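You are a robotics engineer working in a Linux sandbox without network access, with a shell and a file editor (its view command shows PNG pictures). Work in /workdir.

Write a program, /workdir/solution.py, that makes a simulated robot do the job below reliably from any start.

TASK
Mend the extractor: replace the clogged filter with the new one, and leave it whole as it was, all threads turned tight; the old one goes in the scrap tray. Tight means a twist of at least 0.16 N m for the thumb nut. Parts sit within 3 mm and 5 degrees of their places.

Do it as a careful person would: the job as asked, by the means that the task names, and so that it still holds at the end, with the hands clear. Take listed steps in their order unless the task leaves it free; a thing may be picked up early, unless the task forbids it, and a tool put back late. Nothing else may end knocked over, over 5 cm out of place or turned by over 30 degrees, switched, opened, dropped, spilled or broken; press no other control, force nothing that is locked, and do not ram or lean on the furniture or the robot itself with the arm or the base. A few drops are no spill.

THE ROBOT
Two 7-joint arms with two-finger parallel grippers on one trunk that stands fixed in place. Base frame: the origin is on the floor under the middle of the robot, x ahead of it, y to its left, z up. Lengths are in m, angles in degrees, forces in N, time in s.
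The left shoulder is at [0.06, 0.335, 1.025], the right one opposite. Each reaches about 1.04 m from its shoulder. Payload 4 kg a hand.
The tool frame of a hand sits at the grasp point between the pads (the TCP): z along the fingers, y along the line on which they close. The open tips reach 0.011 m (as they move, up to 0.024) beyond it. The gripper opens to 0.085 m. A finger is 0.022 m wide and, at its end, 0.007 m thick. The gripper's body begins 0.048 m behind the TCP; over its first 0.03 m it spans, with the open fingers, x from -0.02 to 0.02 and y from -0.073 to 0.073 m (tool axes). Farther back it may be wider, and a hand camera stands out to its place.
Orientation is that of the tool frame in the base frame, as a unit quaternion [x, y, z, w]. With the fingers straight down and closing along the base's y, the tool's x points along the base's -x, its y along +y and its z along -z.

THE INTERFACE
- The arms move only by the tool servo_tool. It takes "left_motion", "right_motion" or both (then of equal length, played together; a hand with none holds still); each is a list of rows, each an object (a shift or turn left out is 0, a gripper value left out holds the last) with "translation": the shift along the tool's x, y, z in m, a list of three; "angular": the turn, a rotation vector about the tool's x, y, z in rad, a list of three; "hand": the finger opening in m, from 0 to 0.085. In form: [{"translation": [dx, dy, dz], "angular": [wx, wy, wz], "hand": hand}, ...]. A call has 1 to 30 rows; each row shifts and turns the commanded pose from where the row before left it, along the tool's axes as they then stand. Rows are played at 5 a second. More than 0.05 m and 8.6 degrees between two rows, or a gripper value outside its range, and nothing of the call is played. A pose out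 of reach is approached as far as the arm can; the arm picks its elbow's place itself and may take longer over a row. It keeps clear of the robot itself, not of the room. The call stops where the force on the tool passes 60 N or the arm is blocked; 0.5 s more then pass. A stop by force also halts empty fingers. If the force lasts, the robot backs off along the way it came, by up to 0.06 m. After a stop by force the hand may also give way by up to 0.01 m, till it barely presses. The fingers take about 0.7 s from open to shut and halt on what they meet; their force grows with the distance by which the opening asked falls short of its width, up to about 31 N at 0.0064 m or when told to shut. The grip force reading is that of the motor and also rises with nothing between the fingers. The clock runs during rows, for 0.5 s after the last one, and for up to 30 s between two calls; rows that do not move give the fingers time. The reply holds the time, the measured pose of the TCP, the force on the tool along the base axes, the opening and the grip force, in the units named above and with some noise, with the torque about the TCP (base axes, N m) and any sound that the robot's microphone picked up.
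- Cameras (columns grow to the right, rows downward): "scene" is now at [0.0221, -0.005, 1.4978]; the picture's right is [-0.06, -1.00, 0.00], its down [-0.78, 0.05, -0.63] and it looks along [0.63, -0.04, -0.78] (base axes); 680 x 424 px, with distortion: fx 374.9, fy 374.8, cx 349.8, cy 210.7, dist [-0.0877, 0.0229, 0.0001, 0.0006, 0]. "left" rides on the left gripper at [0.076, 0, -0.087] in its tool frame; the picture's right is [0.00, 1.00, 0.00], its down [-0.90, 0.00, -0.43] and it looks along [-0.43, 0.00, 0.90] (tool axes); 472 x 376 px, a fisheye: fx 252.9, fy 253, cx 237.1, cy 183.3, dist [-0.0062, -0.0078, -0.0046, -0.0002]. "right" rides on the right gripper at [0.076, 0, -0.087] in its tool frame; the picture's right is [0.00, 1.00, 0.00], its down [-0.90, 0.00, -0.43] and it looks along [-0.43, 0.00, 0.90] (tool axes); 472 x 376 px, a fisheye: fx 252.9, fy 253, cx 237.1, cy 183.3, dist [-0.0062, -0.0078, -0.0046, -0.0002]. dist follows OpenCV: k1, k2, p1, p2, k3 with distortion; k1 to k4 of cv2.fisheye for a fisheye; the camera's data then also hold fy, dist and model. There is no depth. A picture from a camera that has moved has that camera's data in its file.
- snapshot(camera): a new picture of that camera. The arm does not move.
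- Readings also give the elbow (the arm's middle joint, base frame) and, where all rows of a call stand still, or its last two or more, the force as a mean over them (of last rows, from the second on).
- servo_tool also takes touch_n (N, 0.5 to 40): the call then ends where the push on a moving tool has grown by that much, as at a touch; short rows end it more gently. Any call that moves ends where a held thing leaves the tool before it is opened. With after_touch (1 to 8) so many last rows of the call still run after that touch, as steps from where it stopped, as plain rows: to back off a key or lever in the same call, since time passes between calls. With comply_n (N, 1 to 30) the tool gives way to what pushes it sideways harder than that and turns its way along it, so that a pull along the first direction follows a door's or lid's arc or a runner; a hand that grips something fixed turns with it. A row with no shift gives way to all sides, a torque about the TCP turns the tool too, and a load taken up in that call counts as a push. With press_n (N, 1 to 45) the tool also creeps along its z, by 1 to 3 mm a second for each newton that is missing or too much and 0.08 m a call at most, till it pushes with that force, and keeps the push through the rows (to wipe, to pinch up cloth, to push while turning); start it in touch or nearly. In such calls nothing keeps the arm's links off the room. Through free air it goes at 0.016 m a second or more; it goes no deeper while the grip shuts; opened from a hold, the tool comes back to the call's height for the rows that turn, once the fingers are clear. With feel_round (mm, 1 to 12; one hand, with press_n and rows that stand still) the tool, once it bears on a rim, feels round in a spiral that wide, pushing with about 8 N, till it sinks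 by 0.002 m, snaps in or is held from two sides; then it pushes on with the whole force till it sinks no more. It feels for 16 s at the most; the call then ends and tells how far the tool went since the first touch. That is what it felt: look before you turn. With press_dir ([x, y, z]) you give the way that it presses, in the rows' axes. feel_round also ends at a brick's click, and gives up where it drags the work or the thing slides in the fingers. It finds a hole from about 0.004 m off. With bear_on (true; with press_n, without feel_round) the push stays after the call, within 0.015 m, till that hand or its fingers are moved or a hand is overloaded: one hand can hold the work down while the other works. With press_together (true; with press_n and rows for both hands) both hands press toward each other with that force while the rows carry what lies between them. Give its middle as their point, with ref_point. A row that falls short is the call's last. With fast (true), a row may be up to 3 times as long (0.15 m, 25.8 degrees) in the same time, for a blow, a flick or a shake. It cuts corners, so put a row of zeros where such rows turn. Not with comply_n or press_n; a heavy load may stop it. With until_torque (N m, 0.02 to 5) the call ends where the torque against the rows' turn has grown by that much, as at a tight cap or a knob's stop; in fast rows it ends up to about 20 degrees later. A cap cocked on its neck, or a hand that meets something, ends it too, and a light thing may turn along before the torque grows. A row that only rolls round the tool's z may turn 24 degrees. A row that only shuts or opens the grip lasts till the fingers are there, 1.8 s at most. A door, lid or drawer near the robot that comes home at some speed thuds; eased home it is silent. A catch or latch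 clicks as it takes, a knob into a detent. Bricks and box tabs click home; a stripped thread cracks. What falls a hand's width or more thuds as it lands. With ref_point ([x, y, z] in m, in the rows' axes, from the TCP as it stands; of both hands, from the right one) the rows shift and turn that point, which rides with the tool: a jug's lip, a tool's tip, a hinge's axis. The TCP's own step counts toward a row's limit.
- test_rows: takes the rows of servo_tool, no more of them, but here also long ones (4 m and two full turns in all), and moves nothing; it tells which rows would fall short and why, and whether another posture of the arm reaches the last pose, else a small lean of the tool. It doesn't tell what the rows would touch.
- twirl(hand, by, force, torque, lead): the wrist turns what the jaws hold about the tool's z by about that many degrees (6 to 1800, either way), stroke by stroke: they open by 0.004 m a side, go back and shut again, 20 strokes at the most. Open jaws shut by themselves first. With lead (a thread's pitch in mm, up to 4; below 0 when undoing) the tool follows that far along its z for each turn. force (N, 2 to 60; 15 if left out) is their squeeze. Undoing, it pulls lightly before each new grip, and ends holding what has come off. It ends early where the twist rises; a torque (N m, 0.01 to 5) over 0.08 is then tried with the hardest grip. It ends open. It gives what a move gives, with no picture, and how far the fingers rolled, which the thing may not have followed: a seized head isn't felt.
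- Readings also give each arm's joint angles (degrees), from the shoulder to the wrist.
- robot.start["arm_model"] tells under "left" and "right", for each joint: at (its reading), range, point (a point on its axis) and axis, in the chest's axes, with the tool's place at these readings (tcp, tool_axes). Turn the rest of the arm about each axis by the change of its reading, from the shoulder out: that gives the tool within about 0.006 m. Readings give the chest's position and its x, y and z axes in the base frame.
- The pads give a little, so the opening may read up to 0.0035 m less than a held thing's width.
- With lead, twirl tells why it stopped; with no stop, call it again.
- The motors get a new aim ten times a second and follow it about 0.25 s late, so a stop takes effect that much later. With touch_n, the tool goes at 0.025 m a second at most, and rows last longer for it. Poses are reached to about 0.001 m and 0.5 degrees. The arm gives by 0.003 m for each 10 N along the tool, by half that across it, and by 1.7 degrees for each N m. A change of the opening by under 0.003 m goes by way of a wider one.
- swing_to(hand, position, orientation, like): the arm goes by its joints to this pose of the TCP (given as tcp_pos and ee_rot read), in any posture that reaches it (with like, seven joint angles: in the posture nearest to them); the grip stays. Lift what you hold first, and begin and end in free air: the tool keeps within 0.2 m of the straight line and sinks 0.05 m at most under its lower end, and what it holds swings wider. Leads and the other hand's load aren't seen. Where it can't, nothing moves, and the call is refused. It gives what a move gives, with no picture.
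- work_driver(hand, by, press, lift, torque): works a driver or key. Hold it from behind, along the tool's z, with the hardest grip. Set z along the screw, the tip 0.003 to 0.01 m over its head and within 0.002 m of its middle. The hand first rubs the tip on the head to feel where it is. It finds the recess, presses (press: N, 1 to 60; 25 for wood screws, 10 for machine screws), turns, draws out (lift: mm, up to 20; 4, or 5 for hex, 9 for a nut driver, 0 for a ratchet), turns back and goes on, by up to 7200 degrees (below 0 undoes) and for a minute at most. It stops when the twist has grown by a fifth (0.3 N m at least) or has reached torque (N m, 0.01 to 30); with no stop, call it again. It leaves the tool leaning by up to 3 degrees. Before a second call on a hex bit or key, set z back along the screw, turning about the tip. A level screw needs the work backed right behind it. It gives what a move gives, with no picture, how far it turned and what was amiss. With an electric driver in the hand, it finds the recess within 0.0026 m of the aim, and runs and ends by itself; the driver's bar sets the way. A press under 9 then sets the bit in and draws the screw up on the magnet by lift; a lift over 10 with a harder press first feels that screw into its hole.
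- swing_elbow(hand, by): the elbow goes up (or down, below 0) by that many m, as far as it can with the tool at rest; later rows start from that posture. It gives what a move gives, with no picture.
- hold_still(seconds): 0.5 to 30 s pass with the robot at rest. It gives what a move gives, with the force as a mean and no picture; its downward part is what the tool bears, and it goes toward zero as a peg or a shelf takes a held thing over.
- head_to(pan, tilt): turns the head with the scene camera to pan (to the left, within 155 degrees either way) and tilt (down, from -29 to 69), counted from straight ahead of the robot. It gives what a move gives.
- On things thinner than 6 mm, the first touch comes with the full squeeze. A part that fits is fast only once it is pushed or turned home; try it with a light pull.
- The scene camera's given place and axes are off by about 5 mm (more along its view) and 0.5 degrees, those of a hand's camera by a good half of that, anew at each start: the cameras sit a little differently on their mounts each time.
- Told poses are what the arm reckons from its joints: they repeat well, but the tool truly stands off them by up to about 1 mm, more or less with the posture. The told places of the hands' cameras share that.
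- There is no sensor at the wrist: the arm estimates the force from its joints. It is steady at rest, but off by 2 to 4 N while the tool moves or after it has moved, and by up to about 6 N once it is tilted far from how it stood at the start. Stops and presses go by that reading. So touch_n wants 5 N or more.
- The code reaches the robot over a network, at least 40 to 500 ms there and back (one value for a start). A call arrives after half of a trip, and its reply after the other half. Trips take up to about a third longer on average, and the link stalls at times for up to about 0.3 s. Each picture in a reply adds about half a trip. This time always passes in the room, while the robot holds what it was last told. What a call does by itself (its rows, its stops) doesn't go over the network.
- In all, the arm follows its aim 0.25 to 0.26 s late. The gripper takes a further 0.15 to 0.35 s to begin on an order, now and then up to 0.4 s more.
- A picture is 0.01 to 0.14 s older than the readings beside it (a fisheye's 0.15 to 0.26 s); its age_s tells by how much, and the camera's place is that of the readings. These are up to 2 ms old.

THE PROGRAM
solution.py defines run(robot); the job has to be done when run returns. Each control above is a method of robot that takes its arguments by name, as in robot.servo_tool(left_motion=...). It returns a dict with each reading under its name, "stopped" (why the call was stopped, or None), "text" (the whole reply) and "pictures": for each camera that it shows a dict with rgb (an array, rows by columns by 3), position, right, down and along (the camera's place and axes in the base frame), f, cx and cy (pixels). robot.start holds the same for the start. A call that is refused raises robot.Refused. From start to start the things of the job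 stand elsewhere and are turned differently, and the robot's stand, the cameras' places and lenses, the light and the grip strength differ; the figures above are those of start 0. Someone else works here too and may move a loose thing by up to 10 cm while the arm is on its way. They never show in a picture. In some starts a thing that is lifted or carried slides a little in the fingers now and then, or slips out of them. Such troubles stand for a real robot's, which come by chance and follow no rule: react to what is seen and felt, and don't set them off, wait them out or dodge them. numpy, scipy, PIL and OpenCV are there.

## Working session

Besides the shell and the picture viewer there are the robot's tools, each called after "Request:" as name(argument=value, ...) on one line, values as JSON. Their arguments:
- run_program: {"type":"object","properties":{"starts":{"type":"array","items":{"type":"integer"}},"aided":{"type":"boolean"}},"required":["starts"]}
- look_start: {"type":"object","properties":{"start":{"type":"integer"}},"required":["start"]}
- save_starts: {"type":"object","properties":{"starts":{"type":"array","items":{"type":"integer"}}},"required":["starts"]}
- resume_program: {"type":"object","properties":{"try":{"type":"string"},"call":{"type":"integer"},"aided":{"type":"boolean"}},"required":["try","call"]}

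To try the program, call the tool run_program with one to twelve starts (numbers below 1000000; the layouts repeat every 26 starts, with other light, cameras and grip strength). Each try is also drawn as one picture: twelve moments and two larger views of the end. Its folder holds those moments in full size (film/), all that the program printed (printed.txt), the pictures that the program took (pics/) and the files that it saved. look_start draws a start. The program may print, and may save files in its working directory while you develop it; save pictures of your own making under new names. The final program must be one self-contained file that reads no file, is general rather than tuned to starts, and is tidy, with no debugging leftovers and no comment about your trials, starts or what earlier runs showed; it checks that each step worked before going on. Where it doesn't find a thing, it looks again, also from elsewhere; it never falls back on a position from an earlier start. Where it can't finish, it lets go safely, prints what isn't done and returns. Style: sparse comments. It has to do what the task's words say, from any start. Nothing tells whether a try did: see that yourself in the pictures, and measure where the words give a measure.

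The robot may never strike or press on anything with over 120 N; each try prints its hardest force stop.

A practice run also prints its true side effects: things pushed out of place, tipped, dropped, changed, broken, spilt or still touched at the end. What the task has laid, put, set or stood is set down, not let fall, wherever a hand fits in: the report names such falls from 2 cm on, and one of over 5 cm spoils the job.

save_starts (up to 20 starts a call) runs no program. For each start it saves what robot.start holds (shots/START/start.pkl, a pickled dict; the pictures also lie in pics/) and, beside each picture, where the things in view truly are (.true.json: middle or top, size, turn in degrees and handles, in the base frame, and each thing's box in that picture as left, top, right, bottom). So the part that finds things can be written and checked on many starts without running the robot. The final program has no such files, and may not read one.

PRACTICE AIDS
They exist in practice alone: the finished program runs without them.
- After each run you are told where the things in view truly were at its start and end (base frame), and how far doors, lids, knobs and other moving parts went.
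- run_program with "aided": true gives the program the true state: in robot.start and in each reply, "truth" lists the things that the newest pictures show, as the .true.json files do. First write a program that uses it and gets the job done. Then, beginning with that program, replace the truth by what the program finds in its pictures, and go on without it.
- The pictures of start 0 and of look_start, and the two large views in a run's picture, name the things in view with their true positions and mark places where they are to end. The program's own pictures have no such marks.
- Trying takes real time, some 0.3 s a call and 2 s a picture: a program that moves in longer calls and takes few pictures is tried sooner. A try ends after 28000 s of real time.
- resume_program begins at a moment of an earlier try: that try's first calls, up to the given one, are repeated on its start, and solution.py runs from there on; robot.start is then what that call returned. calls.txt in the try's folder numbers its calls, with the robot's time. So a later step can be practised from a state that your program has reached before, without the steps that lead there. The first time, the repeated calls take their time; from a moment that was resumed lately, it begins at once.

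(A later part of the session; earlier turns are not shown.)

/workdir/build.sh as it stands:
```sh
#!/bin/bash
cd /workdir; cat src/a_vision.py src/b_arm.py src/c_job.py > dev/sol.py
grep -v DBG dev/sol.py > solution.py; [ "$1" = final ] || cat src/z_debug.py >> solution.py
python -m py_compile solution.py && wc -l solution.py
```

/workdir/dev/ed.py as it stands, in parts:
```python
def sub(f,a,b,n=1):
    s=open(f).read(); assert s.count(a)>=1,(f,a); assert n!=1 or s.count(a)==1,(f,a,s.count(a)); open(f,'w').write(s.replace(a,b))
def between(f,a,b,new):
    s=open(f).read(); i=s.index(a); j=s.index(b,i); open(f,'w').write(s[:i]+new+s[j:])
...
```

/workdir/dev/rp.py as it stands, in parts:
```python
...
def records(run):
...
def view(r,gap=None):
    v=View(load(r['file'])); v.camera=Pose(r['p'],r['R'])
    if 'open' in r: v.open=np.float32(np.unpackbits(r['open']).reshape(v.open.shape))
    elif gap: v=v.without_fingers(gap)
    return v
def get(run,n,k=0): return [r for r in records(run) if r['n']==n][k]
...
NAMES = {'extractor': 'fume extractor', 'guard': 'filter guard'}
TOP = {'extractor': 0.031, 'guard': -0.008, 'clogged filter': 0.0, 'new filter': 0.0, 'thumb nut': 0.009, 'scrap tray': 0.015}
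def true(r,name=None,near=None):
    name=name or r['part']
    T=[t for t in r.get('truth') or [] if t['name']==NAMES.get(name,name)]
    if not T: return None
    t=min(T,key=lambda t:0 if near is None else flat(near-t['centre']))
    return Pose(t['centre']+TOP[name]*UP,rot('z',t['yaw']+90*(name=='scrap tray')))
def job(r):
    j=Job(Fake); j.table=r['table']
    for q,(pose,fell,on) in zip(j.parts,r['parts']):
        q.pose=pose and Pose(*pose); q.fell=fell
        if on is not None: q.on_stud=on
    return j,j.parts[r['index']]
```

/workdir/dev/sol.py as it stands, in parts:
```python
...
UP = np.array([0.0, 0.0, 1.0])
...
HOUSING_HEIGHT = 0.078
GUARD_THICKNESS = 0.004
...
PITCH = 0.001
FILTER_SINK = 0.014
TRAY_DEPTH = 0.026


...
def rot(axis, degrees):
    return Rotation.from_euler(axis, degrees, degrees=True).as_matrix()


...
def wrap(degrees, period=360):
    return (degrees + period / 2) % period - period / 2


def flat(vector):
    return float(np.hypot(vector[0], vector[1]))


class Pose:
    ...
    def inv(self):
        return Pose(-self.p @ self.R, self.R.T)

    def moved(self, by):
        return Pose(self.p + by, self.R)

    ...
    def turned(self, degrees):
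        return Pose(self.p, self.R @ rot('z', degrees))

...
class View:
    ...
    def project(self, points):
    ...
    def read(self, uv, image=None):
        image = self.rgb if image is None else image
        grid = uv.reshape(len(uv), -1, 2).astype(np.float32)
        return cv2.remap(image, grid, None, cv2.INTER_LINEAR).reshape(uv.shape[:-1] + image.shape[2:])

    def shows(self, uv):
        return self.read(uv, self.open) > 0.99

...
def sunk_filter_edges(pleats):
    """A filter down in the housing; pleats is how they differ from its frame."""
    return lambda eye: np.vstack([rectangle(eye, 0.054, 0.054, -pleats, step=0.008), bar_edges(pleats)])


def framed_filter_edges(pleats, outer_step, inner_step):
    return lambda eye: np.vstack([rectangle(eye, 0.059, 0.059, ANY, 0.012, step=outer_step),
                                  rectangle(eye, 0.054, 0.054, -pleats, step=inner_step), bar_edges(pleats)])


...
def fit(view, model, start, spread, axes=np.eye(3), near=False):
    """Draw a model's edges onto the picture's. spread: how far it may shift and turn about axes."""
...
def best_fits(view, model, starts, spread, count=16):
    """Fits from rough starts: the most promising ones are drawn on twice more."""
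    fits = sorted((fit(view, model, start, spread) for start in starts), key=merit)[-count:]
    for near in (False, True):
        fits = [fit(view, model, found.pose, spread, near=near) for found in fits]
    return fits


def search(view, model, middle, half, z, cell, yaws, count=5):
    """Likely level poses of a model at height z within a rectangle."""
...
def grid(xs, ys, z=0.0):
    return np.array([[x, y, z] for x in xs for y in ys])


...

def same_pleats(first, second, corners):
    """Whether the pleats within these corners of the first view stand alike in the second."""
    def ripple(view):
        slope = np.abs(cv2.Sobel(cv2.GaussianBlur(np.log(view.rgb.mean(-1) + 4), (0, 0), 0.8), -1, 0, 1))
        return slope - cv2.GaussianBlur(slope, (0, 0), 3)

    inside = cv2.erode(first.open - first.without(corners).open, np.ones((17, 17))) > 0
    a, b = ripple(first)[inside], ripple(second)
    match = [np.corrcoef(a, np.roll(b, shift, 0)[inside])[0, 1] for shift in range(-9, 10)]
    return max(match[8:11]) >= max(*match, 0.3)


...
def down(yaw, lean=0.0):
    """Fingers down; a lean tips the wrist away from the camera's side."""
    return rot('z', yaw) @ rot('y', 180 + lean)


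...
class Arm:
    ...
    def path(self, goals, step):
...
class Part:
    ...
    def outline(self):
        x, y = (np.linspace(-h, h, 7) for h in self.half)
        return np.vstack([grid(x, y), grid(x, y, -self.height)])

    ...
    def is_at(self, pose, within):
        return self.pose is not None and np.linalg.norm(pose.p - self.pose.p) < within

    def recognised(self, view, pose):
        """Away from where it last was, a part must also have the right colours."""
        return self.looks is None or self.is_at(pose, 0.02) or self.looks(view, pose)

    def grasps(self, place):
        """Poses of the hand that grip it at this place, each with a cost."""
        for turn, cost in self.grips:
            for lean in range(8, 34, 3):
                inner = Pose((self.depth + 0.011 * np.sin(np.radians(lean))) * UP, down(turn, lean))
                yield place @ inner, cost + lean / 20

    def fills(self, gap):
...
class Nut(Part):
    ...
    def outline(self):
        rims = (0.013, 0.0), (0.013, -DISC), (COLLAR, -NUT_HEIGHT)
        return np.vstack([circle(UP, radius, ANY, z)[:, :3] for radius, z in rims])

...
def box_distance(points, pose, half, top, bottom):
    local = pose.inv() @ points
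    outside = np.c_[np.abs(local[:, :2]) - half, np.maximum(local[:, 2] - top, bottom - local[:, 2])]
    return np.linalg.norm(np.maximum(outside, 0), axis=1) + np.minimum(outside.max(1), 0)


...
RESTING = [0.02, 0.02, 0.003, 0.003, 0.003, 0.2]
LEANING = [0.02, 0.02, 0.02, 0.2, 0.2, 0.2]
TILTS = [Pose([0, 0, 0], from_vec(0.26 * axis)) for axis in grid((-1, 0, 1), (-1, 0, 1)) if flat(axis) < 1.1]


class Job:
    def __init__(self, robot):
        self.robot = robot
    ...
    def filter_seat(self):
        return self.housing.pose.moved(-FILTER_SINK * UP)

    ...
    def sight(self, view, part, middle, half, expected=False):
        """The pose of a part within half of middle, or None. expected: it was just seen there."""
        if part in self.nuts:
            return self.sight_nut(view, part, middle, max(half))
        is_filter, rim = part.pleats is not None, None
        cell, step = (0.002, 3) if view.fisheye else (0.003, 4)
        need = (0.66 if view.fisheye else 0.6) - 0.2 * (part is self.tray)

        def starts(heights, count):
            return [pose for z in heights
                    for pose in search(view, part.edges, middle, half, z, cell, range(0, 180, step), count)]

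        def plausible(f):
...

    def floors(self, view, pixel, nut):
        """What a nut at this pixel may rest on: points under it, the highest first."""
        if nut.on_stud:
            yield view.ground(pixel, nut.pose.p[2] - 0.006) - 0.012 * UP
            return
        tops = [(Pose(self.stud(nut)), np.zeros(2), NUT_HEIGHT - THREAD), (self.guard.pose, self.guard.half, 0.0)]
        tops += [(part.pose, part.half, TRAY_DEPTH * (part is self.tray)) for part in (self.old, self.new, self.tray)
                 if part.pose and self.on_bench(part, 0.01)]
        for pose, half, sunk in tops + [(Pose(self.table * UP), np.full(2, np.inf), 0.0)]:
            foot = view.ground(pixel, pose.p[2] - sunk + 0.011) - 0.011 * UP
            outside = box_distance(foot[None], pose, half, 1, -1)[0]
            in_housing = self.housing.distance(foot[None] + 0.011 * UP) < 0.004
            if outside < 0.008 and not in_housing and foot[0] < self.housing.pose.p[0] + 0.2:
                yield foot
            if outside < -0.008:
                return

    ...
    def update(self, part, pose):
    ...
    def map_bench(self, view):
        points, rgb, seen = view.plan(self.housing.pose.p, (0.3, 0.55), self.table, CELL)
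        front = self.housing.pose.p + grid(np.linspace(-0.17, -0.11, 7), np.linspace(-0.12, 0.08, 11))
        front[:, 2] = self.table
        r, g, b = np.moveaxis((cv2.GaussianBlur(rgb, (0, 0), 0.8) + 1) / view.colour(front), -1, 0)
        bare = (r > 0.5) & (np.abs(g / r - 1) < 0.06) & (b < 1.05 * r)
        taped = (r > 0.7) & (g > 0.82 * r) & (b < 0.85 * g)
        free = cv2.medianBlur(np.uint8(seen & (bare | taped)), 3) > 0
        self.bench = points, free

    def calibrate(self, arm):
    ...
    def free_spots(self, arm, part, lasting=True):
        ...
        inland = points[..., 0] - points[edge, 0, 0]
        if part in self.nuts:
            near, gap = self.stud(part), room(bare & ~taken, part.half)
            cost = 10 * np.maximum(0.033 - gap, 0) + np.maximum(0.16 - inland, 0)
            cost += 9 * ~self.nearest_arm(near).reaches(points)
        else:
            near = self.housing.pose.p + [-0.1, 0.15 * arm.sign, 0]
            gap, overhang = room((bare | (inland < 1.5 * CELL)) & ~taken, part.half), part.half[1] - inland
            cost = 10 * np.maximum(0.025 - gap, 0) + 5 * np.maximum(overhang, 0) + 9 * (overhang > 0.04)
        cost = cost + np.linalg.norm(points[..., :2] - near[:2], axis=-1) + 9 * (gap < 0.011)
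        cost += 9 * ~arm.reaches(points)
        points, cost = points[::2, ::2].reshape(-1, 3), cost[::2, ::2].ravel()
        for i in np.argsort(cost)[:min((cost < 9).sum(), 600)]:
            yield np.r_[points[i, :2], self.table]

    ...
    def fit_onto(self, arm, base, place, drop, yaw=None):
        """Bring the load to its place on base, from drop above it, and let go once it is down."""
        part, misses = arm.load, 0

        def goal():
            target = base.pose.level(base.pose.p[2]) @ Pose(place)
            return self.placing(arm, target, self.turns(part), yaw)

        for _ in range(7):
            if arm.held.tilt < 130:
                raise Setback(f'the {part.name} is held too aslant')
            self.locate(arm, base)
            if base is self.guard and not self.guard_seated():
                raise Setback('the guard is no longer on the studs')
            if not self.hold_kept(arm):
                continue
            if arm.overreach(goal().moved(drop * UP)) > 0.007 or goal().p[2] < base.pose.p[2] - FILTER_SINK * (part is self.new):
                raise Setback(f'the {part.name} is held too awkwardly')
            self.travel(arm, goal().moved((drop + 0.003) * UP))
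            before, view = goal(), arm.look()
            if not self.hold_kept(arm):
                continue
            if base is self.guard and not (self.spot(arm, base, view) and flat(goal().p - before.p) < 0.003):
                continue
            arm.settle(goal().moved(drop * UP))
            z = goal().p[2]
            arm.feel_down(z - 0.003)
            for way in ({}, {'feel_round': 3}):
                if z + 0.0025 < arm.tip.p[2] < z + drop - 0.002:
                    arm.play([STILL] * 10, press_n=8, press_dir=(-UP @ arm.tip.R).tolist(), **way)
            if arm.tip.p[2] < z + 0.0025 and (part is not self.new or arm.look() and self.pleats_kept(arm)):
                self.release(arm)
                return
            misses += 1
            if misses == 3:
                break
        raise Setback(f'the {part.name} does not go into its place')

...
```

View /workdir/dev/m.png

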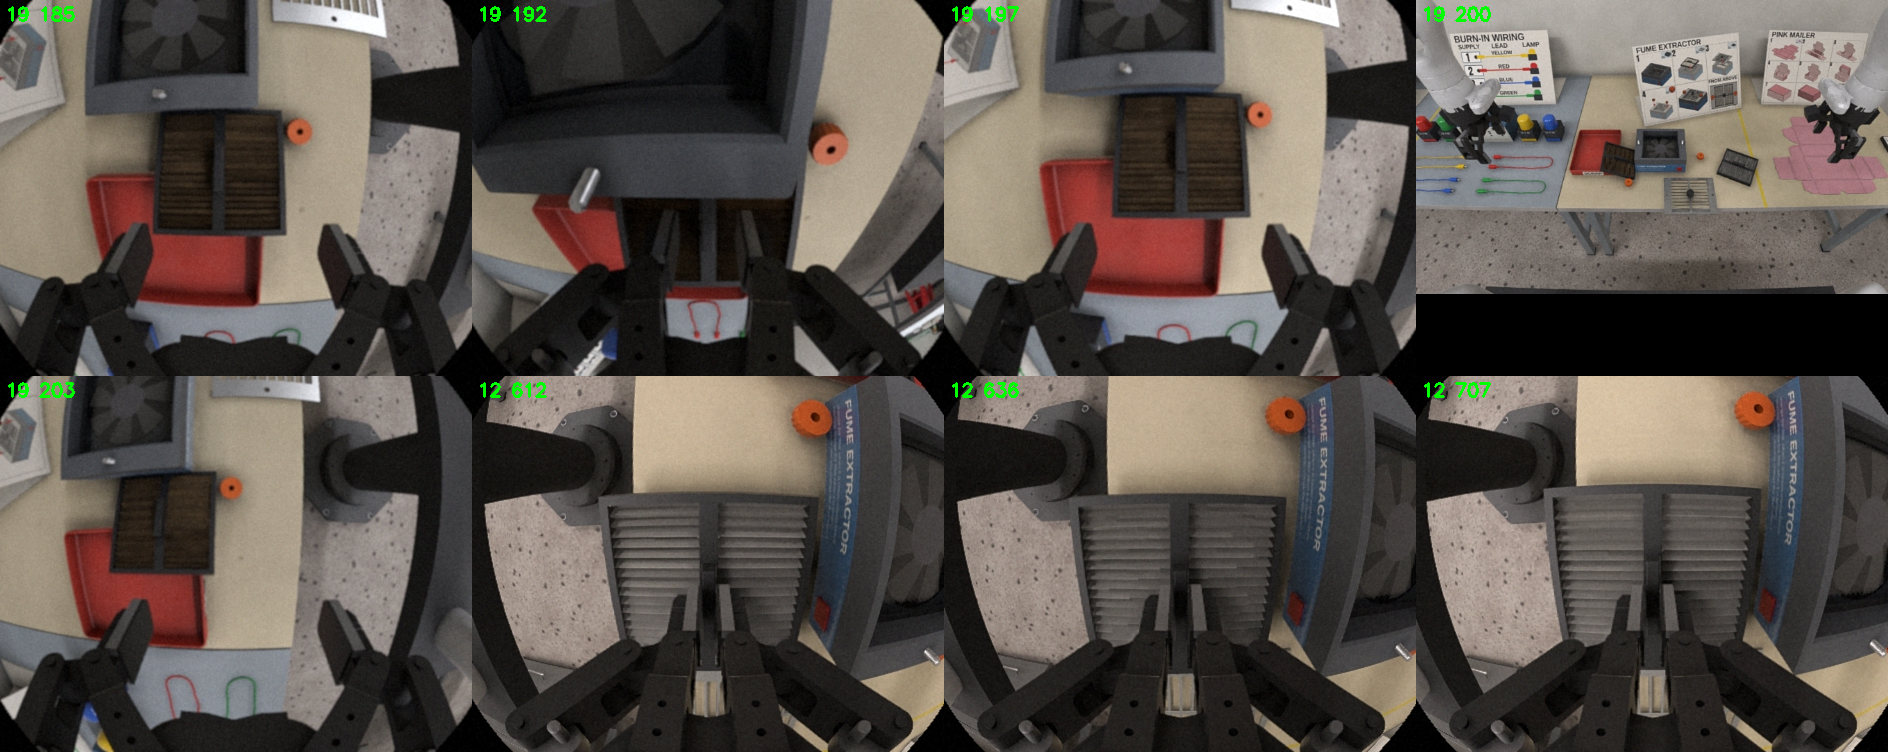

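```bash
cd /workdir; cat dev/ed.py; cat > dev/t52.py <<'E'
import sys; sys.path[:0]=['dev']
from rp import *
import time
from multiprocessing import Pool
cv2.setNumThreads(1)
def leaning(top):
    out=[]
    for d in np.arange(0.118,0.055,-0.003):
        a=np.degrees(np.arctan2(0.026,d))
        p=Pose([0.06-d,0,-0.026],rot('y',-a))@Pose([0.059,0,0.012])
        out+=[top.turned(side)@p.turned(turn) for side in range(0,360,90) for turn in (0,90)]
    return out
def one(a):
    run,n=a
    r=[r for r in records(run) if r['n']==n and 'filter' in r['part'] and 'got' in r][0]
    T=true(r); v=view(r); j,part=job(r); top=j.housing.pose
    t=[t for t in r['truth'] if t['name']==r['part']][0]
    s=f"{run[4:]} {n} {r['part'][:3]} T {np.round((T.p-top.p)*1000).astype(int)} t{t['tilt']} |"
    rim=j.sight(v,j.housing,top.p,(0.16,0.16),r['args'][2]) or top
    seat=rim.moved(-FILTER_SINK*UP)
    for model in (sunk_filter_edges(part.pleats),framed_filter_edges(part.pleats,0.008,0.006)):
        a=fit(v,model,seat,[0.0003]*3+[0.001]*3); a2=best_fits(v,model,[seat],[0.001,0.001,0.0005,0.003,0.003,0.01])[0]
        f=max(best_fits(v,model,leaning(top),[0.001,0.001,0.0005,0.003,0.003,0.01]),key=merit)
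        s+=' seat %.2f %.2f lean %.2f/%.2f %s t%d y%d|'%(a.score,a2.score,f.score,f.seen,np.round((f.pose.p-T.p)*1000).astype(int),f.pose.tilt,wrap(f.pose.yaw-T.yaw,180))
    return s
J=[]
for d in sorted(glob.glob('runs/02[3-9]*')):
    run=d[5:]
    for r in records(run):
        if 'parts' in r and 'filter' in r['part'] and r['parts'][r['index']][1]:
            T=true(r)
            if T and flat(T.p-r['parts'][0][0][0])<0.05: J.append((run,r['n']))
with Pool(2) as P:
    for o in P.imap(one,J): print(o,flush=True)
E
time python dev/t52.py
```

```text
def sub(f,a,b,n=1):
    s=open(f).read(); assert s.count(a)>=1,(f,a); assert n!=1 or s.count(a)==1,(f,a,s.count(a)); open(f,'w').write(s.replace(a,b))
def between(f,a,b,new):
    s=open(f).read(); i=s.index(a); j=s.index(b,i); open(f,'w').write(s[:i]+new+s[j:])
A,B,C,D='src/a_vision.py','src/b_arm.py','src/c_job.py','src/z_debug.py'
start46 209 new T [0 7 0] t13 | seat 0.32 0.42 lean 0.64/1.00 [-1  0 -2] t13 y0| seat 0.26 0.43 lean 0.59/1.00 [-1  0 -1] t13 y0|
start46 213 new T [0 7 0] t13 | seat 0.29 0.43 lean 0.53/0.89 [-1 19  2] t16 y-89| seat 0.29 0.39 lean 0.64/0.36 [  0 -36   3] t17 y-89|
start46 224 new T [0 8 0] t14 | seat 0.37 0.43 lean 0.59/1.00 [ 0  0 -2] t13 y0| seat 0.30 0.50 lean 0.58/1.00 [ 0  0 -1] t13 y0|
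start46 228 new T [0 8 0] t14 | seat 0.19 0.41 lean 0.53/0.94 [ 1 42  8] t23 y89| seat 0.18 0.30 lean 0.52/0.81 [0 0 0] t13 y0|
start46 233 new T [0 8 0] t14 | seat 0.19 0.41 lean 0.55/0.93 [ 2 42  7] t23 y89| seat 0.29 0.33 lean 0.48/0.78 [ 0  0 -1] t13 y0|
start46 244 new T [ 1  1 -1] t12 | seat 0.40 0.48 lean 0.65/1.00 [-1  0 -2] t12 y0| seat 0.36 0.50 lean 0.62/1.00 [-1  0  0] t13 y0|
start46 248 new T [ 1  1 -1] t12 | seat 0.30 0.45 lean 0.55/0.79 [-1  7 -1] t13 y89| seat 0.33 0.40 lean 0.53/0.78 [0 0 0] t12 y0|
start46 258 new T [ 1  1 -1] t12 | seat 0.37 0.57 lean 0.63/1.00 [-1  0 -2] t12 y0| seat 0.24 0.54 lean 0.62/1.00 [-1  0  0] t13 y0|
start46 262 new T [ 1  1 -1] t12 | seat 0.28 0.51 lean 0.62/0.60 [-5 -3  0] t12 y89| seat 0.31 0.45 lean 0.54/0.76 [ 0 -3 -1] t12 y0|
start46 267 new T [ 1  1 -1] t12 | seat 0.07 0.30 lean 0.56/0.83 [-1  0 -1] t12 y0| seat 0.15 0.34 lean 0.55/0.77 [-1  0  0] t13 y0|
start12 283 new T [  1   0 -13] t0 | seat 0.64 0.68 lean 0.52/1.00 [-1  0 12] t12 y0| seat 0.66 0.69 lean 0.48/1.00 [-1  0 12] t12 y0|
start12 287 new T [  1   0 -13] t0 | seat 0.47 0.49 lean 0.49/0.63 [-46   0  19] t21 y0| seat 0.52 0.54 lean 0.49/0.75 [ 0  0 11] t12 y0|
start12 497 new T [  0   1 -13] t0 | seat 0.60 0.68 lean 0.55/1.00 [ 0  0 12] t12 y0| seat 0.62 0.67 lean 0.49/1.00 [ 0  0 13] t12 y0|
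start12 501 new T [  0   1 -13] t0 | seat 0.42 0.48 lean 0.42/0.82 [ 0  0 12] t13 y0| seat 0.55 0.60 lean 0.51/0.75 [ 0  0 10] t12 y0|
start2 183 clo T [ -1   0 -15] t0 | seat 0.72 0.73 lean 0.57/1.00 [ 0  0 13] t12 y0| seat 0.69 0.69 lean 0.54/0.95 [ 0 -2 12] t12 y0|
start2 187 clo T [ -1   1 -14] t0 | seat 0.68 0.76 lean 0.55/0.83 [ 0 -5 14] t13 y0| seat 0.67 0.71 lean 0.46/0.75 [ 0  1 14] t12 y0|
start2 199 clo T [ -1   0 -15] t0 | seat 0.65 0.67 lean 0.59/1.00 [ 0  0 14] t12 y0| seat 0.59 0.61 lean 0.53/0.99 [ 0  0 14] t12 y0|
start2 203 clo T [ -1   1 -15] t0 | seat 0.79 0.80 lean 0.54/0.81 [ 1  1 13] t12 y0| seat 0.75 0.75 lean 0.51/0.74 [ 1  1 13] t12 y0|
start2 263 new T [  0   0 -14] t0 | seat 0.62 0.66 lean 0.51/1.00 [ 1  0 13] t12 y0| seat 0.62 0.66 lean 0.44/1.00 [ 1  0 12] t12 y0|
start2 267 new T [  0   0 -15] t0 | seat 0.45 0.47 lean 0.45/0.81 [ 1  1 13] t13 y0| seat 0.48 0.50 lean 0.52/0.76 [ 1  1 12] t12 y0|
start2 421 new T [ -1  -1 -14] t0 | seat 0.54 0.64 lean 0.54/1.00 [ 1  1 13] t12 y0| seat 0.64 0.67 lean 0.46/1.00 [ 1  1 13] t12 y0|
start2 425 new T [  0  -1 -15] t0 | seat 0.40 0.49 lean 0.44/0.86 [ 1  7 14] t13 y0| seat 0.43 0.47 lean 0.44/0.75 [ 1  1 13] t12 y0|
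start2 532 new T [-31   0   2] t17 | seat 0.11 0.16 lean 0.52/0.96 [ 5  1 -2] t16 y-89| seat 0.15 0.22 lean 0.54/0.95 [ 5  1 -2] t16 y-89|
start2 536 new T [-31   0   2] t17 | seat 0.10 0.15 lean 0.49/0.83 [5 0 0] t15 y89| seat 0.23 0.24 lean 0.61/0.62 [0 0 0] t18 y0|
start2 548 new T [-25   0   1] t16 | seat 0.13 0.16 lean 0.58/1.00 [ 5  0 -1] t15 y-89| seat 0.18 0.23 lean 0.53/1.00 [ 5  0 -1] t15 y-89|
start2 552 new T [-25   0   1] t16 | seat 0.12 0.13 lean 0.54/0.71 [ 5  0 -2] t15 y0| seat 0.18 0.23 lean 0.56/0.71 [ 5  0 -2] t15 y0|
start46 287 new T [  0   0 -13] t0 | seat 0.53 0.69 lean 0.55/1.00 [ 1  0 11] t12 y0| seat 0.60 0.64 lean 0.47/1.00 [ 1  0 11] t12 y0|
start46 291 new T [  0   0 -14] t0 | seat 0.46 0.50 lean 0.53/0.64 [-45   1  21] t21 y0| seat 0.59 0.60 lean 0.52/0.68 [-45   0  21] t21 y0|
start9 306 new T [ -1  -1 -14] t0 | seat 0.55 0.61 lean 0.45/1.00 [ 1  0 13] t12 y0| seat 0.54 0.56 lean 0.37/0.99 [-1  0 11] t12 y89|
start9 310 new T [ -1   0 -14] t0 | seat 0.43 0.46 lean 0.42/0.63 [-44   1  21] t22 y0| seat 0.44 0.45 lean 0.47/0.74 [ 1  1 11] t12 y0|
start9 453 new T [-34   0   4] t18 | seat 0.09 0.12 lean 0.59/0.98 [ 5  0 -3] t16 y-89| seat 0.13 0.22 lean 0.58/0.95 [ 5  0 -3] t16 y-89|
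start9 457 new T [-34   0   4] t18 | seat 0.05 0.09 lean 0.42/0.62 [ 6 -1 -2] t16 y0| seat 0.10 0.20 lean 0.49/0.61 [ 1  0 -1] t18 y0|
start9 462 new T [-34   0   4] t18 | seat 0.06 0.11 lean 0.55/1.00 [ 5  0 -3] t16 y-89| seat 0.11 0.22 lean 0.55/0.97 [ 5  0 -3] t16 y-89|
start9 466 new T [-34   0   4] t18 | seat 0.05 0.09 lean 0.44/0.62 [ 7 -1 -1] t17 y0| seat 0.14 0.22 lean 0.48/0.61 [ 1  0 -1] t18 y0|
start9 471 new T [-34   0   4] t18 | seat 0.07 0.10 lean 0.59/1.00 [ 5  0 -3] t16 y-89| seat 0.12 0.23 lean 0.61/0.97 [ 6  0 -3] t16 y-89|
start9 475 new T [-34   0   4] t18 | seat 0.05 0.11 lean 0.48/0.63 [ 6 -1 -1] t17 y0| seat 0.14 0.19 lean 0.55/0.61 [ 1  0 -1] t18 y0|
start9 480 new T [-34   0   4] t18 | seat 0.07 0.07 lean 0.54/0.85 [ 0 -1 -2] t17 y0| seat 0.06 0.12 lean 0.56/0.81 [ 0 -1 -2] t17 y0|
start9 485 new T [-34   0   4] t18 | seat 0.09 0.23 lean 0.49/0.60 [ 4  0 -2] t16 y89| seat 0.21 0.32 lean 0.53/0.76 [0 0 0] t18 y0|
start9 586 new T [ -1   0 -15] t0 | seat 0.57 0.62 lean 0.50/1.00 [ 1  0 13] t12 y0| seat 0.56 0.58 lean 0.42/0.99 [-1 -1 12] t12 y89|
start9 590 new T [ -1   1 -14] t0 | seat 0.38 0.46 lean 0.49/0.63 [-45   0  21] t22 y0| seat 0.50 0.53 lean 0.50/0.74 [ 1  0 11] t12 y0|
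real	1m18.637s
user	2m26.850s
sys	0m7.234s
```

```bash
cd /workdir; cat > dev/t53.py <<'E'
import sys; sys.path[:0]=['dev']
from rp import *
import time
from multiprocessing import Pool
cv2.setNumThreads(1)
def seen_from(v,frame):
    w=copy(v); w.camera=frame.inv()@v.camera; return w
def one(a):
    run,n=a
    r=[r for r in records(run) if r['n']==n and r['part'] in ('clogged filter','new filter','guard') and 'got' in r][0]
    T=true(r); v=view(r); j,part=job(r); middle=r['args'][0]
    t=[t for t in r['truth'] if t['name']==NAMES.get(r['part'],r['part'])][0]
    s=f"{run} {n} {r['part'][:3]} t{t['tilt']} off {flat(middle-T.p)*1000:.0f}"
    def rep(fits,t0):
        fits=[f for f in fits if f.seen>0.3]
        f=max(fits,key=merit); return ' | %.2f/%.2f e%d t%d %s %.0fs'%(f.score,f.seen,np.linalg.norm(f.pose.p-T.p)*1000,f.pose.tilt,'ok' if part.looks is None or part.looks(v,f.pose) else 'LOOKS',time.time()-t0)
    t0=time.time()
    rough=[p for z in j.table+np.arange(0.015,0.11,0.015) for p in search(v,part.edges,middle,(0.16,0.16),z,0.002,range(0,180,3),3)]
    t1=time.time()-t0
    s+=rep(best_fits(v,part.edges,[a@b for a in rough for b in TILTS],LEANING),t0)
    t0=time.time()-t1
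    T2=[Pose([0,0,0])]+[Pose([0,0,0],rot('zyz',[-d,a,d])) for a in (15,30) for d in range(0,360,90)]
    s+=rep(best_fits(v,part.edges,[a@b for a in rough for b in T2],LEANING),t0)
    t0=time.time()
    frames=[Pose([*middle[:2],j.table+z],rot('yz',[a,d])) for z in np.arange(-0.02,0.15,0.02) for a,ds in ((0,[0]),(25,range(0,360,45))) for d in ds]
    st=[fr@p for fr in frames for p in search(seen_from(v,fr),part.edges,(0,0),(0.13,0.13),0,0.003,range(0,180,4),2)]
    s+=rep(best_fits(v,part.edges,st,LEANING),t0)
    return s
J=[]
for d in sorted(glob.glob('runs/02[3-9]*')+['runs/014_start2']):
    run=d[5:]; k=0
    for r in records(run):
        if 'parts' in r and r['part'] in ('clogged filter','new filter','guard') and r['parts'][r['index']][1] and 'scene' not in r['file'] and not r['args'][2]:
            T=true(r); t=[t for t in r['truth'] if t['name']==NAMES.get(r['part'],r['part'])]
            if T and 5<t[0]['tilt']<90 and (flat(T.p-r['parts'][0][0][0])>0.05 or r['part']=='guard') and k<7: J.append((run,r['n'])); k+=1
with Pool(2) as P:
    for o in P.imap(one,J): print(o,flush=True)
E
time python dev/t53.py
```

```text
014_start2 162 clo t17 off 77 | 0.90/1.00 e1 t17 ok 10s | 0.90/1.00 e1 t17 ok 11s | 0.90/1.00 e1 t17 ok 32s
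014_start2 168 clo t17 off 11 | 0.90/1.00 e1 t17 ok 10s | 0.90/1.00 e1 t17 ok 11s | 0.90/1.00 e1 t17 ok 33s
014_start2 190 clo t18 off 3 | 0.91/1.00 e2 t17 ok 10s | 0.91/1.00 e2 t17 ok 11s | 0.91/1.00 e1 t17 ok 32s
014_start2 207 clo t18 off 5 | 0.94/1.00 e1 t17 ok 10s | 0.94/1.00 e1 t17 ok 11s | 0.94/1.00 e1 t17 ok 31s
014_start2 222 clo t18 off 5 | 0.93/1.00 e1 t17 ok 10s | 0.93/1.00 e1 t17 ok 11s | 0.93/1.00 e1 t17 ok 31s
014_start2 241 clo t17 off 3 | 0.95/1.00 e1 t17 ok 10s | 0.95/1.00 e1 t17 ok 11s | 0.95/1.00 e1 t17 ok 31s
014_start2 260 clo t18 off 1 | 0.94/1.00 e1 t17 ok 8s | 0.94/1.00 e1 t17 ok 9s | 0.94/1.00 e1 t17 ok 26s
024_start12 224 clo t14 off 64 | 0.83/0.90 e0 t14 ok 8s | 0.83/0.90 e0 t14 ok 9s | 0.83/0.90 e0 t14 ok 28s
024_start12 227 clo t14 off 0 | 0.78/1.00 e1 t13 ok 8s | 0.78/1.00 e1 t13 ok 9s | 0.78/1.00 e1 t13 ok 31s
024_start12 869 gua t14 off 5 | 0.90/0.84 e1 t13 ok 7s | 0.90/0.84 e1 t13 ok 8s | 0.61/1.00 e193 t22 ok 24s
024_start19 185 clo t26 off 15 | 0.72/0.95 e1 t25 ok 11s | 0.72/0.95 e1 t25 ok 11s | 0.72/0.95 e1 t25 ok 27s
024_start19 197 clo t26 off 1 | 0.66/1.00 e1 t26 ok 10s | 0.66/1.00 e1 t26 ok 11s | 0.66/1.00 e1 t26 ok 27s
024_start19 203 clo t26 off 1 | 0.63/1.00 e3 t25 ok 8s | 0.63/1.00 e3 t25 ok 9s | 0.63/1.00 e3 t25 ok 26s
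024_start19 206 clo t26 off 1 | 0.57/1.00 e13 t26 LOOKS 8s | 0.57/1.00 e13 t26 LOOKS 9s | 0.52/1.00 e12 t26 LOOKS 26s
024_start19 209 clo t26 off 1 | 0.66/1.00 e1 t25 ok 8s | 0.66/1.00 e1 t25 ok 9s | 0.66/1.00 e1 t25 ok 32s
024_start19 212 clo t26 off 1 | 0.68/1.00 e2 t26 ok 9s | 0.68/1.00 e2 t26 ok 10s | 0.68/1.00 e1 t26 ok 32s
024_start19 215 clo t26 off 1 | 0.69/1.00 e1 t25 ok 12s | 0.69/1.00 e1 t25 ok 12s | 0.69/1.00 e1 t26 ok 36s
024_start9 201 clo t34 off 30 | 0.64/0.59 e213 t0 LOOKS 12s | 0.64/0.59 e213 t0 LOOKS 13s | 0.51/0.79 e123 t1 LOOKS 34s
024_start9 207 clo t34 off 30 | 0.58/0.61 e210 t10 LOOKS 12s | 0.62/0.58 e204 t36 LOOKS 12s | 0.48/0.92 e93 t9 LOOKS 33s
024_start9 210 clo t34 off 30 | 0.84/0.94 e0 t34 ok 11s | 0.84/0.94 e0 t34 ok 12s | 0.84/0.94 e0 t34 ok 32s
024_start9 213 clo t34 off 1 | 0.74/1.00 e0 t34 ok 10s | 0.74/1.00 e0 t34 ok 11s | 0.74/1.00 e0 t34 ok 32s
024_start9 323 new t14 off 59 | 0.78/1.00 e1 t13 ok 7s | 0.78/1.00 e1 t13 ok 8s | 0.78/1.00 e1 t13 ok 22s
024_start9 326 new t14 off 1 | 0.78/0.94 e1 t13 ok 8s | 0.78/0.94 e1 t13 ok 8s | 0.78/0.94 e1 t13 ok 22s
real	8m2.346s
user	14m36.296s
sys	0m51.688s
```

```bash
cd /workdir; cat > dev/t54.py <<'E'
import sys; sys.path[:0]=['dev']
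from rp import *
def ratio(view, pose):
    xs = np.linspace(-0.048, 0.048, 49)
    uv = view.project(pose @ grid(xs, xs).reshape(49, 49, 3))
    shade = np.where(view.shows(uv), view.read(uv).sum(-1), np.nan)
    a,b=(np.nanmedian(np.abs(np.diff(shade, axis=k))) for k in (0,1))
    return a/b
for d in sorted(glob.glob('runs/02[3-9]*')):
    run=d[5:]; o={'new filter':[],'clogged filter':[]}
    for r in records(run):
        if 'parts' in r and 'filter' in r['part'] and 'scene' not in r['file'] and r['got']:
            T=true(r)
            if not T: continue
            P=Pose(*r['got'])
            if abs(wrap(P.yaw-T.yaw,180))>45: P=P.turned(90)
            o[r['part']].append(ratio(view(r),P))
    print(run,{k:(len(v),np.round(np.sort(v)[:3],1).tolist(),round(float(np.median(v)),1)) for k,v in o.items() if v})
E
python dev/t54.py
```

```text
023_start12 {'new filter': (3, [1.5, 1.7000000476837158, 2.200000047683716], 1.7), 'clogged filter': (4, [1.7000000476837158, 1.7000000476837158, 1.7999999523162842], 1.8)}
023_start13 {'new filter': (3, [1.7000000476837158, 1.7000000476837158, 1.7999999523162842], 1.7), 'clogged filter': (4, [1.600000023841858, 1.7999999523162842, 1.7999999523162842], 1.8)}
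023_start21 {'new filter': (5, [2.0999999046325684, 5.0, 6.699999809265137], 6.7), 'clogged filter': (4, [1.2999999523162842, 1.399999976158142, 1.399999976158142], 1.4)}
023_start29 {'new filter': (3, [1.899999976158142, 2.200000047683716, 8.699999809265137], 2.2), 'clogged filter': (4, [1.100000023841858, 1.2000000476837158, 1.399999976158142], 1.3)}
023_start35 {'new filter': (3, [2.700000047683716, 3.0999999046325684, 9.199999809265137], 3.1), 'clogged filter': (4, [1.399999976158142, 1.399999976158142, 1.600000023841858], 1.5)}
023_start40 {'new filter': (4, [1.2999999523162842, 1.5, 4.099999904632568], 2.8), 'clogged filter': (4, [1.399999976158142, 1.399999976158142, 1.5], 1.4)}
023_start41 {'new filter': (3, [2.4000000953674316, 2.5, 4.099999904632568], 2.5), 'clogged filter': (4, [2.200000047683716, 2.700000047683716, 2.9000000953674316], 2.8)}
023_start42 {'new filter': (3, [2.9000000953674316, 2.9000000953674316, 7.300000190734863], 2.9), 'clogged filter': (4, [1.600000023841858, 1.7000000476837158, 1.7999999523162842], 1.8)}
023_start43 {'new filter': (3, [1.7000000476837158, 4.199999809265137, 5.300000190734863], 4.2), 'clogged filter': (4, [1.600000023841858, 2.0, 2.0999999046325684], 2.0)}
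023_start46 {'new filter': (15, [1.5, 1.7000000476837158, 2.0999999046325684], 3.8), 'clogged filter': (4, [1.2999999523162842, 1.2999999523162842, 2.4000000953674316], 1.9)}
023_start49 {'new filter': (3, [2.0999999046325684, 2.700000047683716, 3.9000000953674316], 2.7), 'clogged filter': (4, [1.5, 1.600000023841858, 1.7000000476837158], 1.7)}
023_start51 {'new filter': (3, [1.899999976158142, 1.899999976158142, 2.5999999046325684], 1.9), 'clogged filter': (4, [2.0, 2.0, 2.200000047683716], 2.1)}
024_start12 {'new filter': (44, [1.399999976158142, 1.5, 1.5], 2.0), 'clogged filter': (8, [1.399999976158142, 1.399999976158142, 1.5], 1.7)}
024_start19 {'clogged filter': (3, [1.2000000476837158, 1.2000000476837158, 1.899999976158142], 1.2)}
024_start2 {'new filter': (37, [1.2999999523162842, 1.2999999523162842, 1.399999976158142], 1.6), 'clogged filter': (7, [1.899999976158142, 1.899999976158142, 2.0], 2.0)}
024_start46 {'new filter': (14, [1.2000000476837158, 1.5, 1.600000023841858], 4.0), 'clogged filter': (7, [1.100000023841858, 1.2999999523162842, 1.2999999523162842], 1.4)}
024_start9 {'new filter': (45, [1.5, 1.600000023841858, 1.600000023841858], 2.9), 'clogged filter': (8, [0.800000011920929, 1.100000023841858, 1.399999976158142], 1.6)}
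```

```bash
cd /workdir; python - <<'E'
import sys; sys.path[:0]=['dev']
from ed import *
between('dev/t54.py','def ratio','for d in','''def ratio(view, pose):
    xs = np.linspace(-0.048, 0.048, 49)
    uv = view.project(pose @ grid(xs, xs).reshape(49, 49, 3))
    shade = np.ma.masked_array(view.read(uv).sum(-1), ~view.shows(uv))
    a,b=(np.ma.median(np.abs(np.diff(shade, axis=k).mean(1-k))) for k in (0,1))
    return round(float(a/b),1)
''')
E
python dev/t54.py
```

```text
023_start12 {'new filter': (3, [2.8, 4.2, 5.1], 4.2), 'clogged filter': (4, [2.0, 2.2, 2.6], 2.4)}
023_start13 {'new filter': (3, [4.2, 4.5, 7.0], 4.5), 'clogged filter': (4, [2.3, 3.4, 5.5], 4.5)}
023_start21 {'new filter': (5, [3.1, 15.6, 15.9], 15.9), 'clogged filter': (4, [2.3, 3.1, 3.7], 3.4)}
023_start29 {'new filter': (3, [2.8, 3.5, 25.0], 3.5), 'clogged filter': (4, [2.3, 2.4, 2.9], 2.6)}
023_start35 {'new filter': (3, [3.4, 4.9, 23.8], 4.9), 'clogged filter': (4, [3.1, 3.4, 4.8], 4.1)}
023_start40 {'new filter': (4, [1.6, 2.8, 11.1], 6.9), 'clogged filter': (4, [2.5, 3.6, 3.6], 3.6)}
023_start41 {'new filter': (3, [3.0, 8.4, 11.6], 8.4), 'clogged filter': (4, [4.2, 6.3, 8.6], 7.4)}
023_start42 {'new filter': (3, [2.9, 4.4, 23.8], 4.4), 'clogged filter': (4, [3.3, 3.8, 4.2], 4.0)}
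023_start43 {'new filter': (3, [4.3, 13.8, 14.9], 13.8), 'clogged filter': (4, [2.5, 4.4, 4.6], 4.5)}
023_start46 {'new filter': (15, [2.9, 3.4, 3.7], 6.5), 'clogged filter': (4, [2.2, 2.7, 10.1], 6.4)}
023_start49 {'new filter': (3, [3.2, 7.8, 8.8], 7.8), 'clogged filter': (4, [3.0, 3.4, 3.4], 3.4)}
023_start51 {'new filter': (3, [4.5, 5.7, 5.7], 5.7), 'clogged filter': (4, [3.8, 4.6, 4.9], 4.8)}
024_start12 {'new filter': (44, [2.7, 2.8, 2.8], 4.8), 'clogged filter': (8, [1.8, 1.9, 2.6], 2.8)}
024_start19 {'clogged filter': (3, [2.1, 2.1, 5.5], 2.1)}
024_start2 {'new filter': (37, [1.7, 2.1, 2.1], 4.2), 'clogged filter': (7, [3.3, 3.4, 3.9], 3.9)}
024_start46 {'new filter': (14, [2.7, 2.9, 3.2], 10.0), 'clogged filter': (7, [1.8, 2.3, 2.3], 4.1)}
024_start9 {'new filter': (45, [2.0, 2.3, 2.4], 5.4), 'clogged filter': (8, [1.5, 2.0, 2.6], 2.8)}
```

```bash
cd /workdir; python - <<'E'
import sys; sys.path[:0]=['dev']
from ed import *
sub(A,'''def same_pleats(first''','''def along_bar(view, pose):
    """A filter's pose or its quarter turn: the one whose x runs across the pleats in the picture."""
    steps = np.linspace(-0.048, 0.048, 49)
    uv = view.project(pose @ grid(steps, steps).reshape(49, 49, 3))
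    shade = np.ma.masked_array(view.read(uv).sum(-1), ~view.shows(uv))
    x_ripple, y_ripple = (np.ma.median(np.abs(np.diff(shade, axis=k).mean(1 - k))) for k in (0, 1))
    return pose.turned(90) if y_ripple > x_ripple else pose


def same_pleats(first''')
sub(A,'FILTER_SINK = 0.014\n','FILTER_SINK = 0.014\nRECESS_DEPTH = 0.026\n')
sub(C,'''if flat(axis) < 1.1]
''','''if flat(axis) < 1.1]
# A filter with one edge on the floor of the recess and its underside on the rim.
PROPPED = [Pose([0.06 - run, 0, -RECESS_DEPTH], rot('y', -np.degrees(np.arctan2(RECESS_DEPTH, run))))
           @ Pose([0.059, 0, 0.012]) for run in np.arange(0.118, 0.055, -0.003)]
''')
between(C,"        is_filter, rim = part.pleats","    def floors(",'''        is_filter, top = part.pleats is not None, self.housing.pose
        cell, step = (0.002, 3) if view.fisheye else (0.003, 4)
        need = (0.66 - 0.08 * part.fell if view.fisheye else 0.6) - 0.2 * (part is self.tray)

        def starts(heights, count):
            return [pose for z in heights
                    for pose in search(view, part.edges, middle, half, z, cell, range(0, 180, step), count)]

        def plausible(f):
            if f.seen < 0.3 or (f.pose @ part.outline())[:, 2].min() < self.table - (0.005 if view.fisheye else 0.02):
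                return False
            # The rim of the recess has a filter's outline too, and the cards at the back show the parts.
            if is_filter and f.pose.tilt < 5 and np.linalg.norm(f.pose.p - top.p) < 0.008:
                return False
            if f.pose.tilt > 5 and f.pose.p[0] > top.p[0] + 0.16:
                return False
            if is_filter and not view.fisheye and not part.fell and flat(f.pose.p - top.p) < 0.1:
                return False
            return f.score > need - 0.2 * (expected and part.is_at(f.pose, 0.012)) and part.recognised(view, f.pose)

        if is_filter and view.fisheye and not (expected and flat(part.pose.p - top.p) > 0.08):
            if part.fell:
                pose = self.sight_on_housing(view, part, expected)
            else:
                top = self.sight(view, self.housing, top.p, half, expected) or top
                pose = self.sight_in_seat(view, part, top)
            if pose is not None:
                return pose
        heights = [self.table + part.height]
        if part is self.guard:
            heights.append(self.table + HOUSING_HEIGHT + GUARD_THICKNESS)
        fits = [fit(view, part.edges, start, RESTING if start.tilt < 3 else LEANING, near=near)
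                for start in [part.pose] * bool(part.pose) + starts(heights, 5) for near in (False, True)]
        fits = list(filter(plausible, fits))
        if part.grips and (not fits or (part.fell and not expected)):
            rough = starts(self.table + np.arange(0.015, 0.11, 0.015), 3)
            leaning = best_fits(view, part.edges, [start @ tilt for start in rough for tilt in TILTS], LEANING)
            if is_filter and view.fisheye:
                leaning = [fit(view, part.edges, along_bar(view, f.pose), LEANING, near=True) for f in leaning]
            fits += filter(plausible, [f._replace(score=f.score - 0.04) for f in leaning])
        return max(fits, key=merit).pose if fits else None

    def sight_in_seat(self, view, part, rim):
        seat = rim.moved(-FILTER_SINK * UP)
        sunk = fit(view, sunk_filter_edges(part.pleats), seat, [0.0003] * 3 + [0.001] * 3)
        if rim is self.housing.pose or sunk.score < 0.28 or sunk.seen < 0.5 or not part.recognised(view, seat):
            return None
        self.update(self.housing, rim)
        return self.filter_seat()

    def sight_on_housing(self, view, part, expected):
        """A fallen filter: in its seat, flat on the housing or propped on the rim."""
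        top, model = self.housing.pose, framed_filter_edges(part.pleats, 0.008, 0.006)
        firm, loose = [0.001, 0.001, 0.0005, 0.003, 0.003, 0.01], [0.01, 0.01, 0.001, 0.01, 0.01, 0.1]
        if expected:
            found = fit(view, model, part.pose, firm, near=True)
            return found.pose if found.score > 0.38 and found.seen > 0.5 else None
        sunk = [self.filter_seat()] + [top.turned(side) @ pose for side in range(0, 360, 90) for pose in PROPPED]
        lying = search(view, model, top.p, (0.07, 0.07), top.p[2] + part.height, 0.002, range(0, 180, 3))
        fits = [found for starts, spread in ((sunk, firm), (lying, loose))
                for found in best_fits(view, model, [along_bar(view, start) for start in starts], spread)]
        found = max(fits, key=merit)
        return found.pose if found.score > 0.48 and found.seen > 0.65 else None

''')
sub(C,'''                yield place @ inner, cost + lean / 20
''','''                pose = place @ inner
                failures = sum(pose.R[:, 1] @ failed.R[:, 1] > 0.9 for failed in self.failed_grasps)
                yield pose, cost + lean / 20 + 4 * failures * self.fell
''')
sub(C,'''                inner = Pose((self.depth + 0.011 * np.sin(np.radians(lean))) * UP, down(turn, lean))
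                pose = place @ inner
''','''                pose = place @ Pose((self.depth + 0.011 * np.sin(np.radians(lean))) * UP, down(turn, lean))
''')
sub(C,'''        self.bench = points, free
''','''        under_filter = box_distance(points.reshape(-1, 3), self.new.pose, self.new.half, 1, -1) < 0.02
        self.bench = points, free | under_filter.reshape(free.shape)
''')
sub(C,'''            cost = 10 * np.maximum(0.025 - gap, 0) + 5 * np.maximum(overhang, 0) + 9 * (overhang > 0.04)
''','''            backdrop = 0.02 * (part is self.new)
            cost = 10 * np.maximum(0.025 + backdrop - gap, 0) + 5 * np.maximum(overhang + backdrop, 0)
            cost += 9 * (overhang > 0.04)
''')
sub(C,'''        part, misses = arm.load, 0

''','''        part, misses = arm.load, 0
        slack, lowest = (0.005, -FILTER_SINK) if part is self.new else (0.0025, 0.0)

''')
sub(C,"or goal().p[2] < base.pose.p[2] - FILTER_SINK * (part is self.new):","or goal().p[2] < base.pose.p[2] + lowest:")
sub(C,"if z + 0.0025 < arm.tip.p[2] < z + drop - 0.002:","if z + slack < arm.tip.p[2] < z + drop - 0.002:")
sub(C,"if arm.tip.p[2] < z + 0.0025 and (part","if arm.tip.p[2] < z + slack and (part")
E
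./build.sh; time python dev/t35.py 'new filter,clogged filter' 024_start2 024_start9 024_start12 023_start46 | cut -c1-130
```

```text
1685 solution.py
024_start2 341 new filter  (False,)  was [5, 0, 0] now [5, 0, 0] tilt 0 1.6s
024_start2 344 new filter  (False,)  was [5, 0, -1] now [5, 0, -1] tilt 0 1.6s
024_start2 348 new filter  (True,)  was [6, 0, 0] now [6, 0, 0] tilt 0 0.9s
024_start2 532 new filter  (False,) fell was [5, 1, -3] now [0, 0, -1] tilt 17 1.6s
024_start2 536 new filter  (True,) fell was [5, 0, 2] now [4, 0, -3] tilt 16 0.0s
024_start2 548 new filter  (False,) fell was [5, 0, -2] now [0, 0, 0] tilt 16 1.7s
024_start2 552 new filter  (True,) fell was [5, 0, -2] now [5, 0, -2] tilt 15 0.0s
024_start2 45 checked; change max [5.  0.8 4.5] mean [0.28 0.08 0.28]
024_start9 453 new filter  (False,) fell was [5, 0, -3] now [1, 0, -1] tilt 18 1.7s
024_start9 457 new filter  (True,) fell was None now [8, 2, 3] tilt 13 0.8s
024_start9 462 new filter  (False,) fell was [5, 0, -4] now [1, 0, -1] tilt 18 1.5s
024_start9 471 new filter  (False,) fell was [5, 0, -4] now [6, 0, -3] tilt 17 1.6s
024_start9 475 new filter  (True,) fell was [10, -2, 2] now [8, 1, 2] tilt 14 0.7s
024_start9 480 new filter  (True,) fell was [0, 0, -1] now [8, -4, 3] tilt 6 0.8s
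024_start9 660 new filter  (False,)  was [3, 2, 10] now [3, 2, 10] tilt 0 1.6s
024_start9 664 new filter  (True,)  was [2, -1, 6] now [2, -1, 6] tilt 0 0.8s
024_start9 667 new filter  (True,)  was [2, -1, 5] now [2, -1, 5] tilt 0 0.8s
024_start9 59 checked; change max [7.8 3.7 3.9] mean [0.4  0.17 0.22]
024_start12 316 new filter  (True,)  was [0, 5, 0] now [0, 5, 0] tilt 0 0.8s
024_start12 377 new filter  (True,)  was [0, 5, 0] now [0, 5, 0] tilt 0 0.8s
024_start12 382 new filter  (True,)  was [0, 5, 0] now [0, 5, 0] tilt 0 0.8s
024_start12 398 new filter  (False,) fell was [5, 2, -1] now [5, 2, -1] tilt 2 8.8s
024_start12 463 new filter  (True,)  was [0, 5, 0] now [0, 5, 0] tilt 0 0.8s
024_start12 523 new filter  (True,)  was [0, 5, 0] now [0, 5, 0] tilt 0 0.8s
024_start12 591 new filter  (True,)  was [-1, 5, 0] now [-1, 5, 0] tilt 0 0.8s
024_start12 596 new filter  (True,)  was [-1, 5, 0] now [-1, 5, 0] tilt 0 0.8s
024_start12 791 new filter  (True,)  was [0, 5, 0] now [0, 5, 0] tilt 0 0.8s
024_start12 796 new filter  (True,)  was [0, 6, 0] now [0, 6, 0] tilt 0 0.8s
024_start12 53 checked; change max [0.8 0.9 0.7] mean [0.03 0.04 0.04]
023_start46 209 new filter  (False,) fell was [0, -7, -14] now [-1, 0, -1] tilt 13 1.7s
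023_start46 213 new filter  (True,) fell was [0, -7, -14] now None None 7.0s
023_start46 224 new filter  (False,) fell was [0, -8, -14] now [0, 0, -1] tilt 14 1.6s
023_start46 228 new filter  (True,) fell was [0, 0, -2] now None None 6.7s
023_start46 244 new filter  (False,) fell was [-1, -1, -13] now [-1, 0, 0] tilt 13 1.6s
023_start46 248 new filter  (True,) fell was [-1, -1, -13] now [-1, -2, -13] tilt 0 0.0s
023_start46 258 new filter  (False,) fell was [-1, -1, -13] now [-1, 0, 0] tilt 13 1.7s
023_start46 262 new filter  (True,) fell was [0, 0, -4] now [-1, -2, -13] tilt 0 0.0s
023_start46 267 new filter  (True,) fell was [0, 1, -7] now [0, 0, -4] tilt 13 0.0s
023_start46 20 checked; change max [ 0.9  8.2 13.3] mean [0.18 1.39 3.82]
real	3m10.586s
user	5m45.293s
sys	0m8.587s
```

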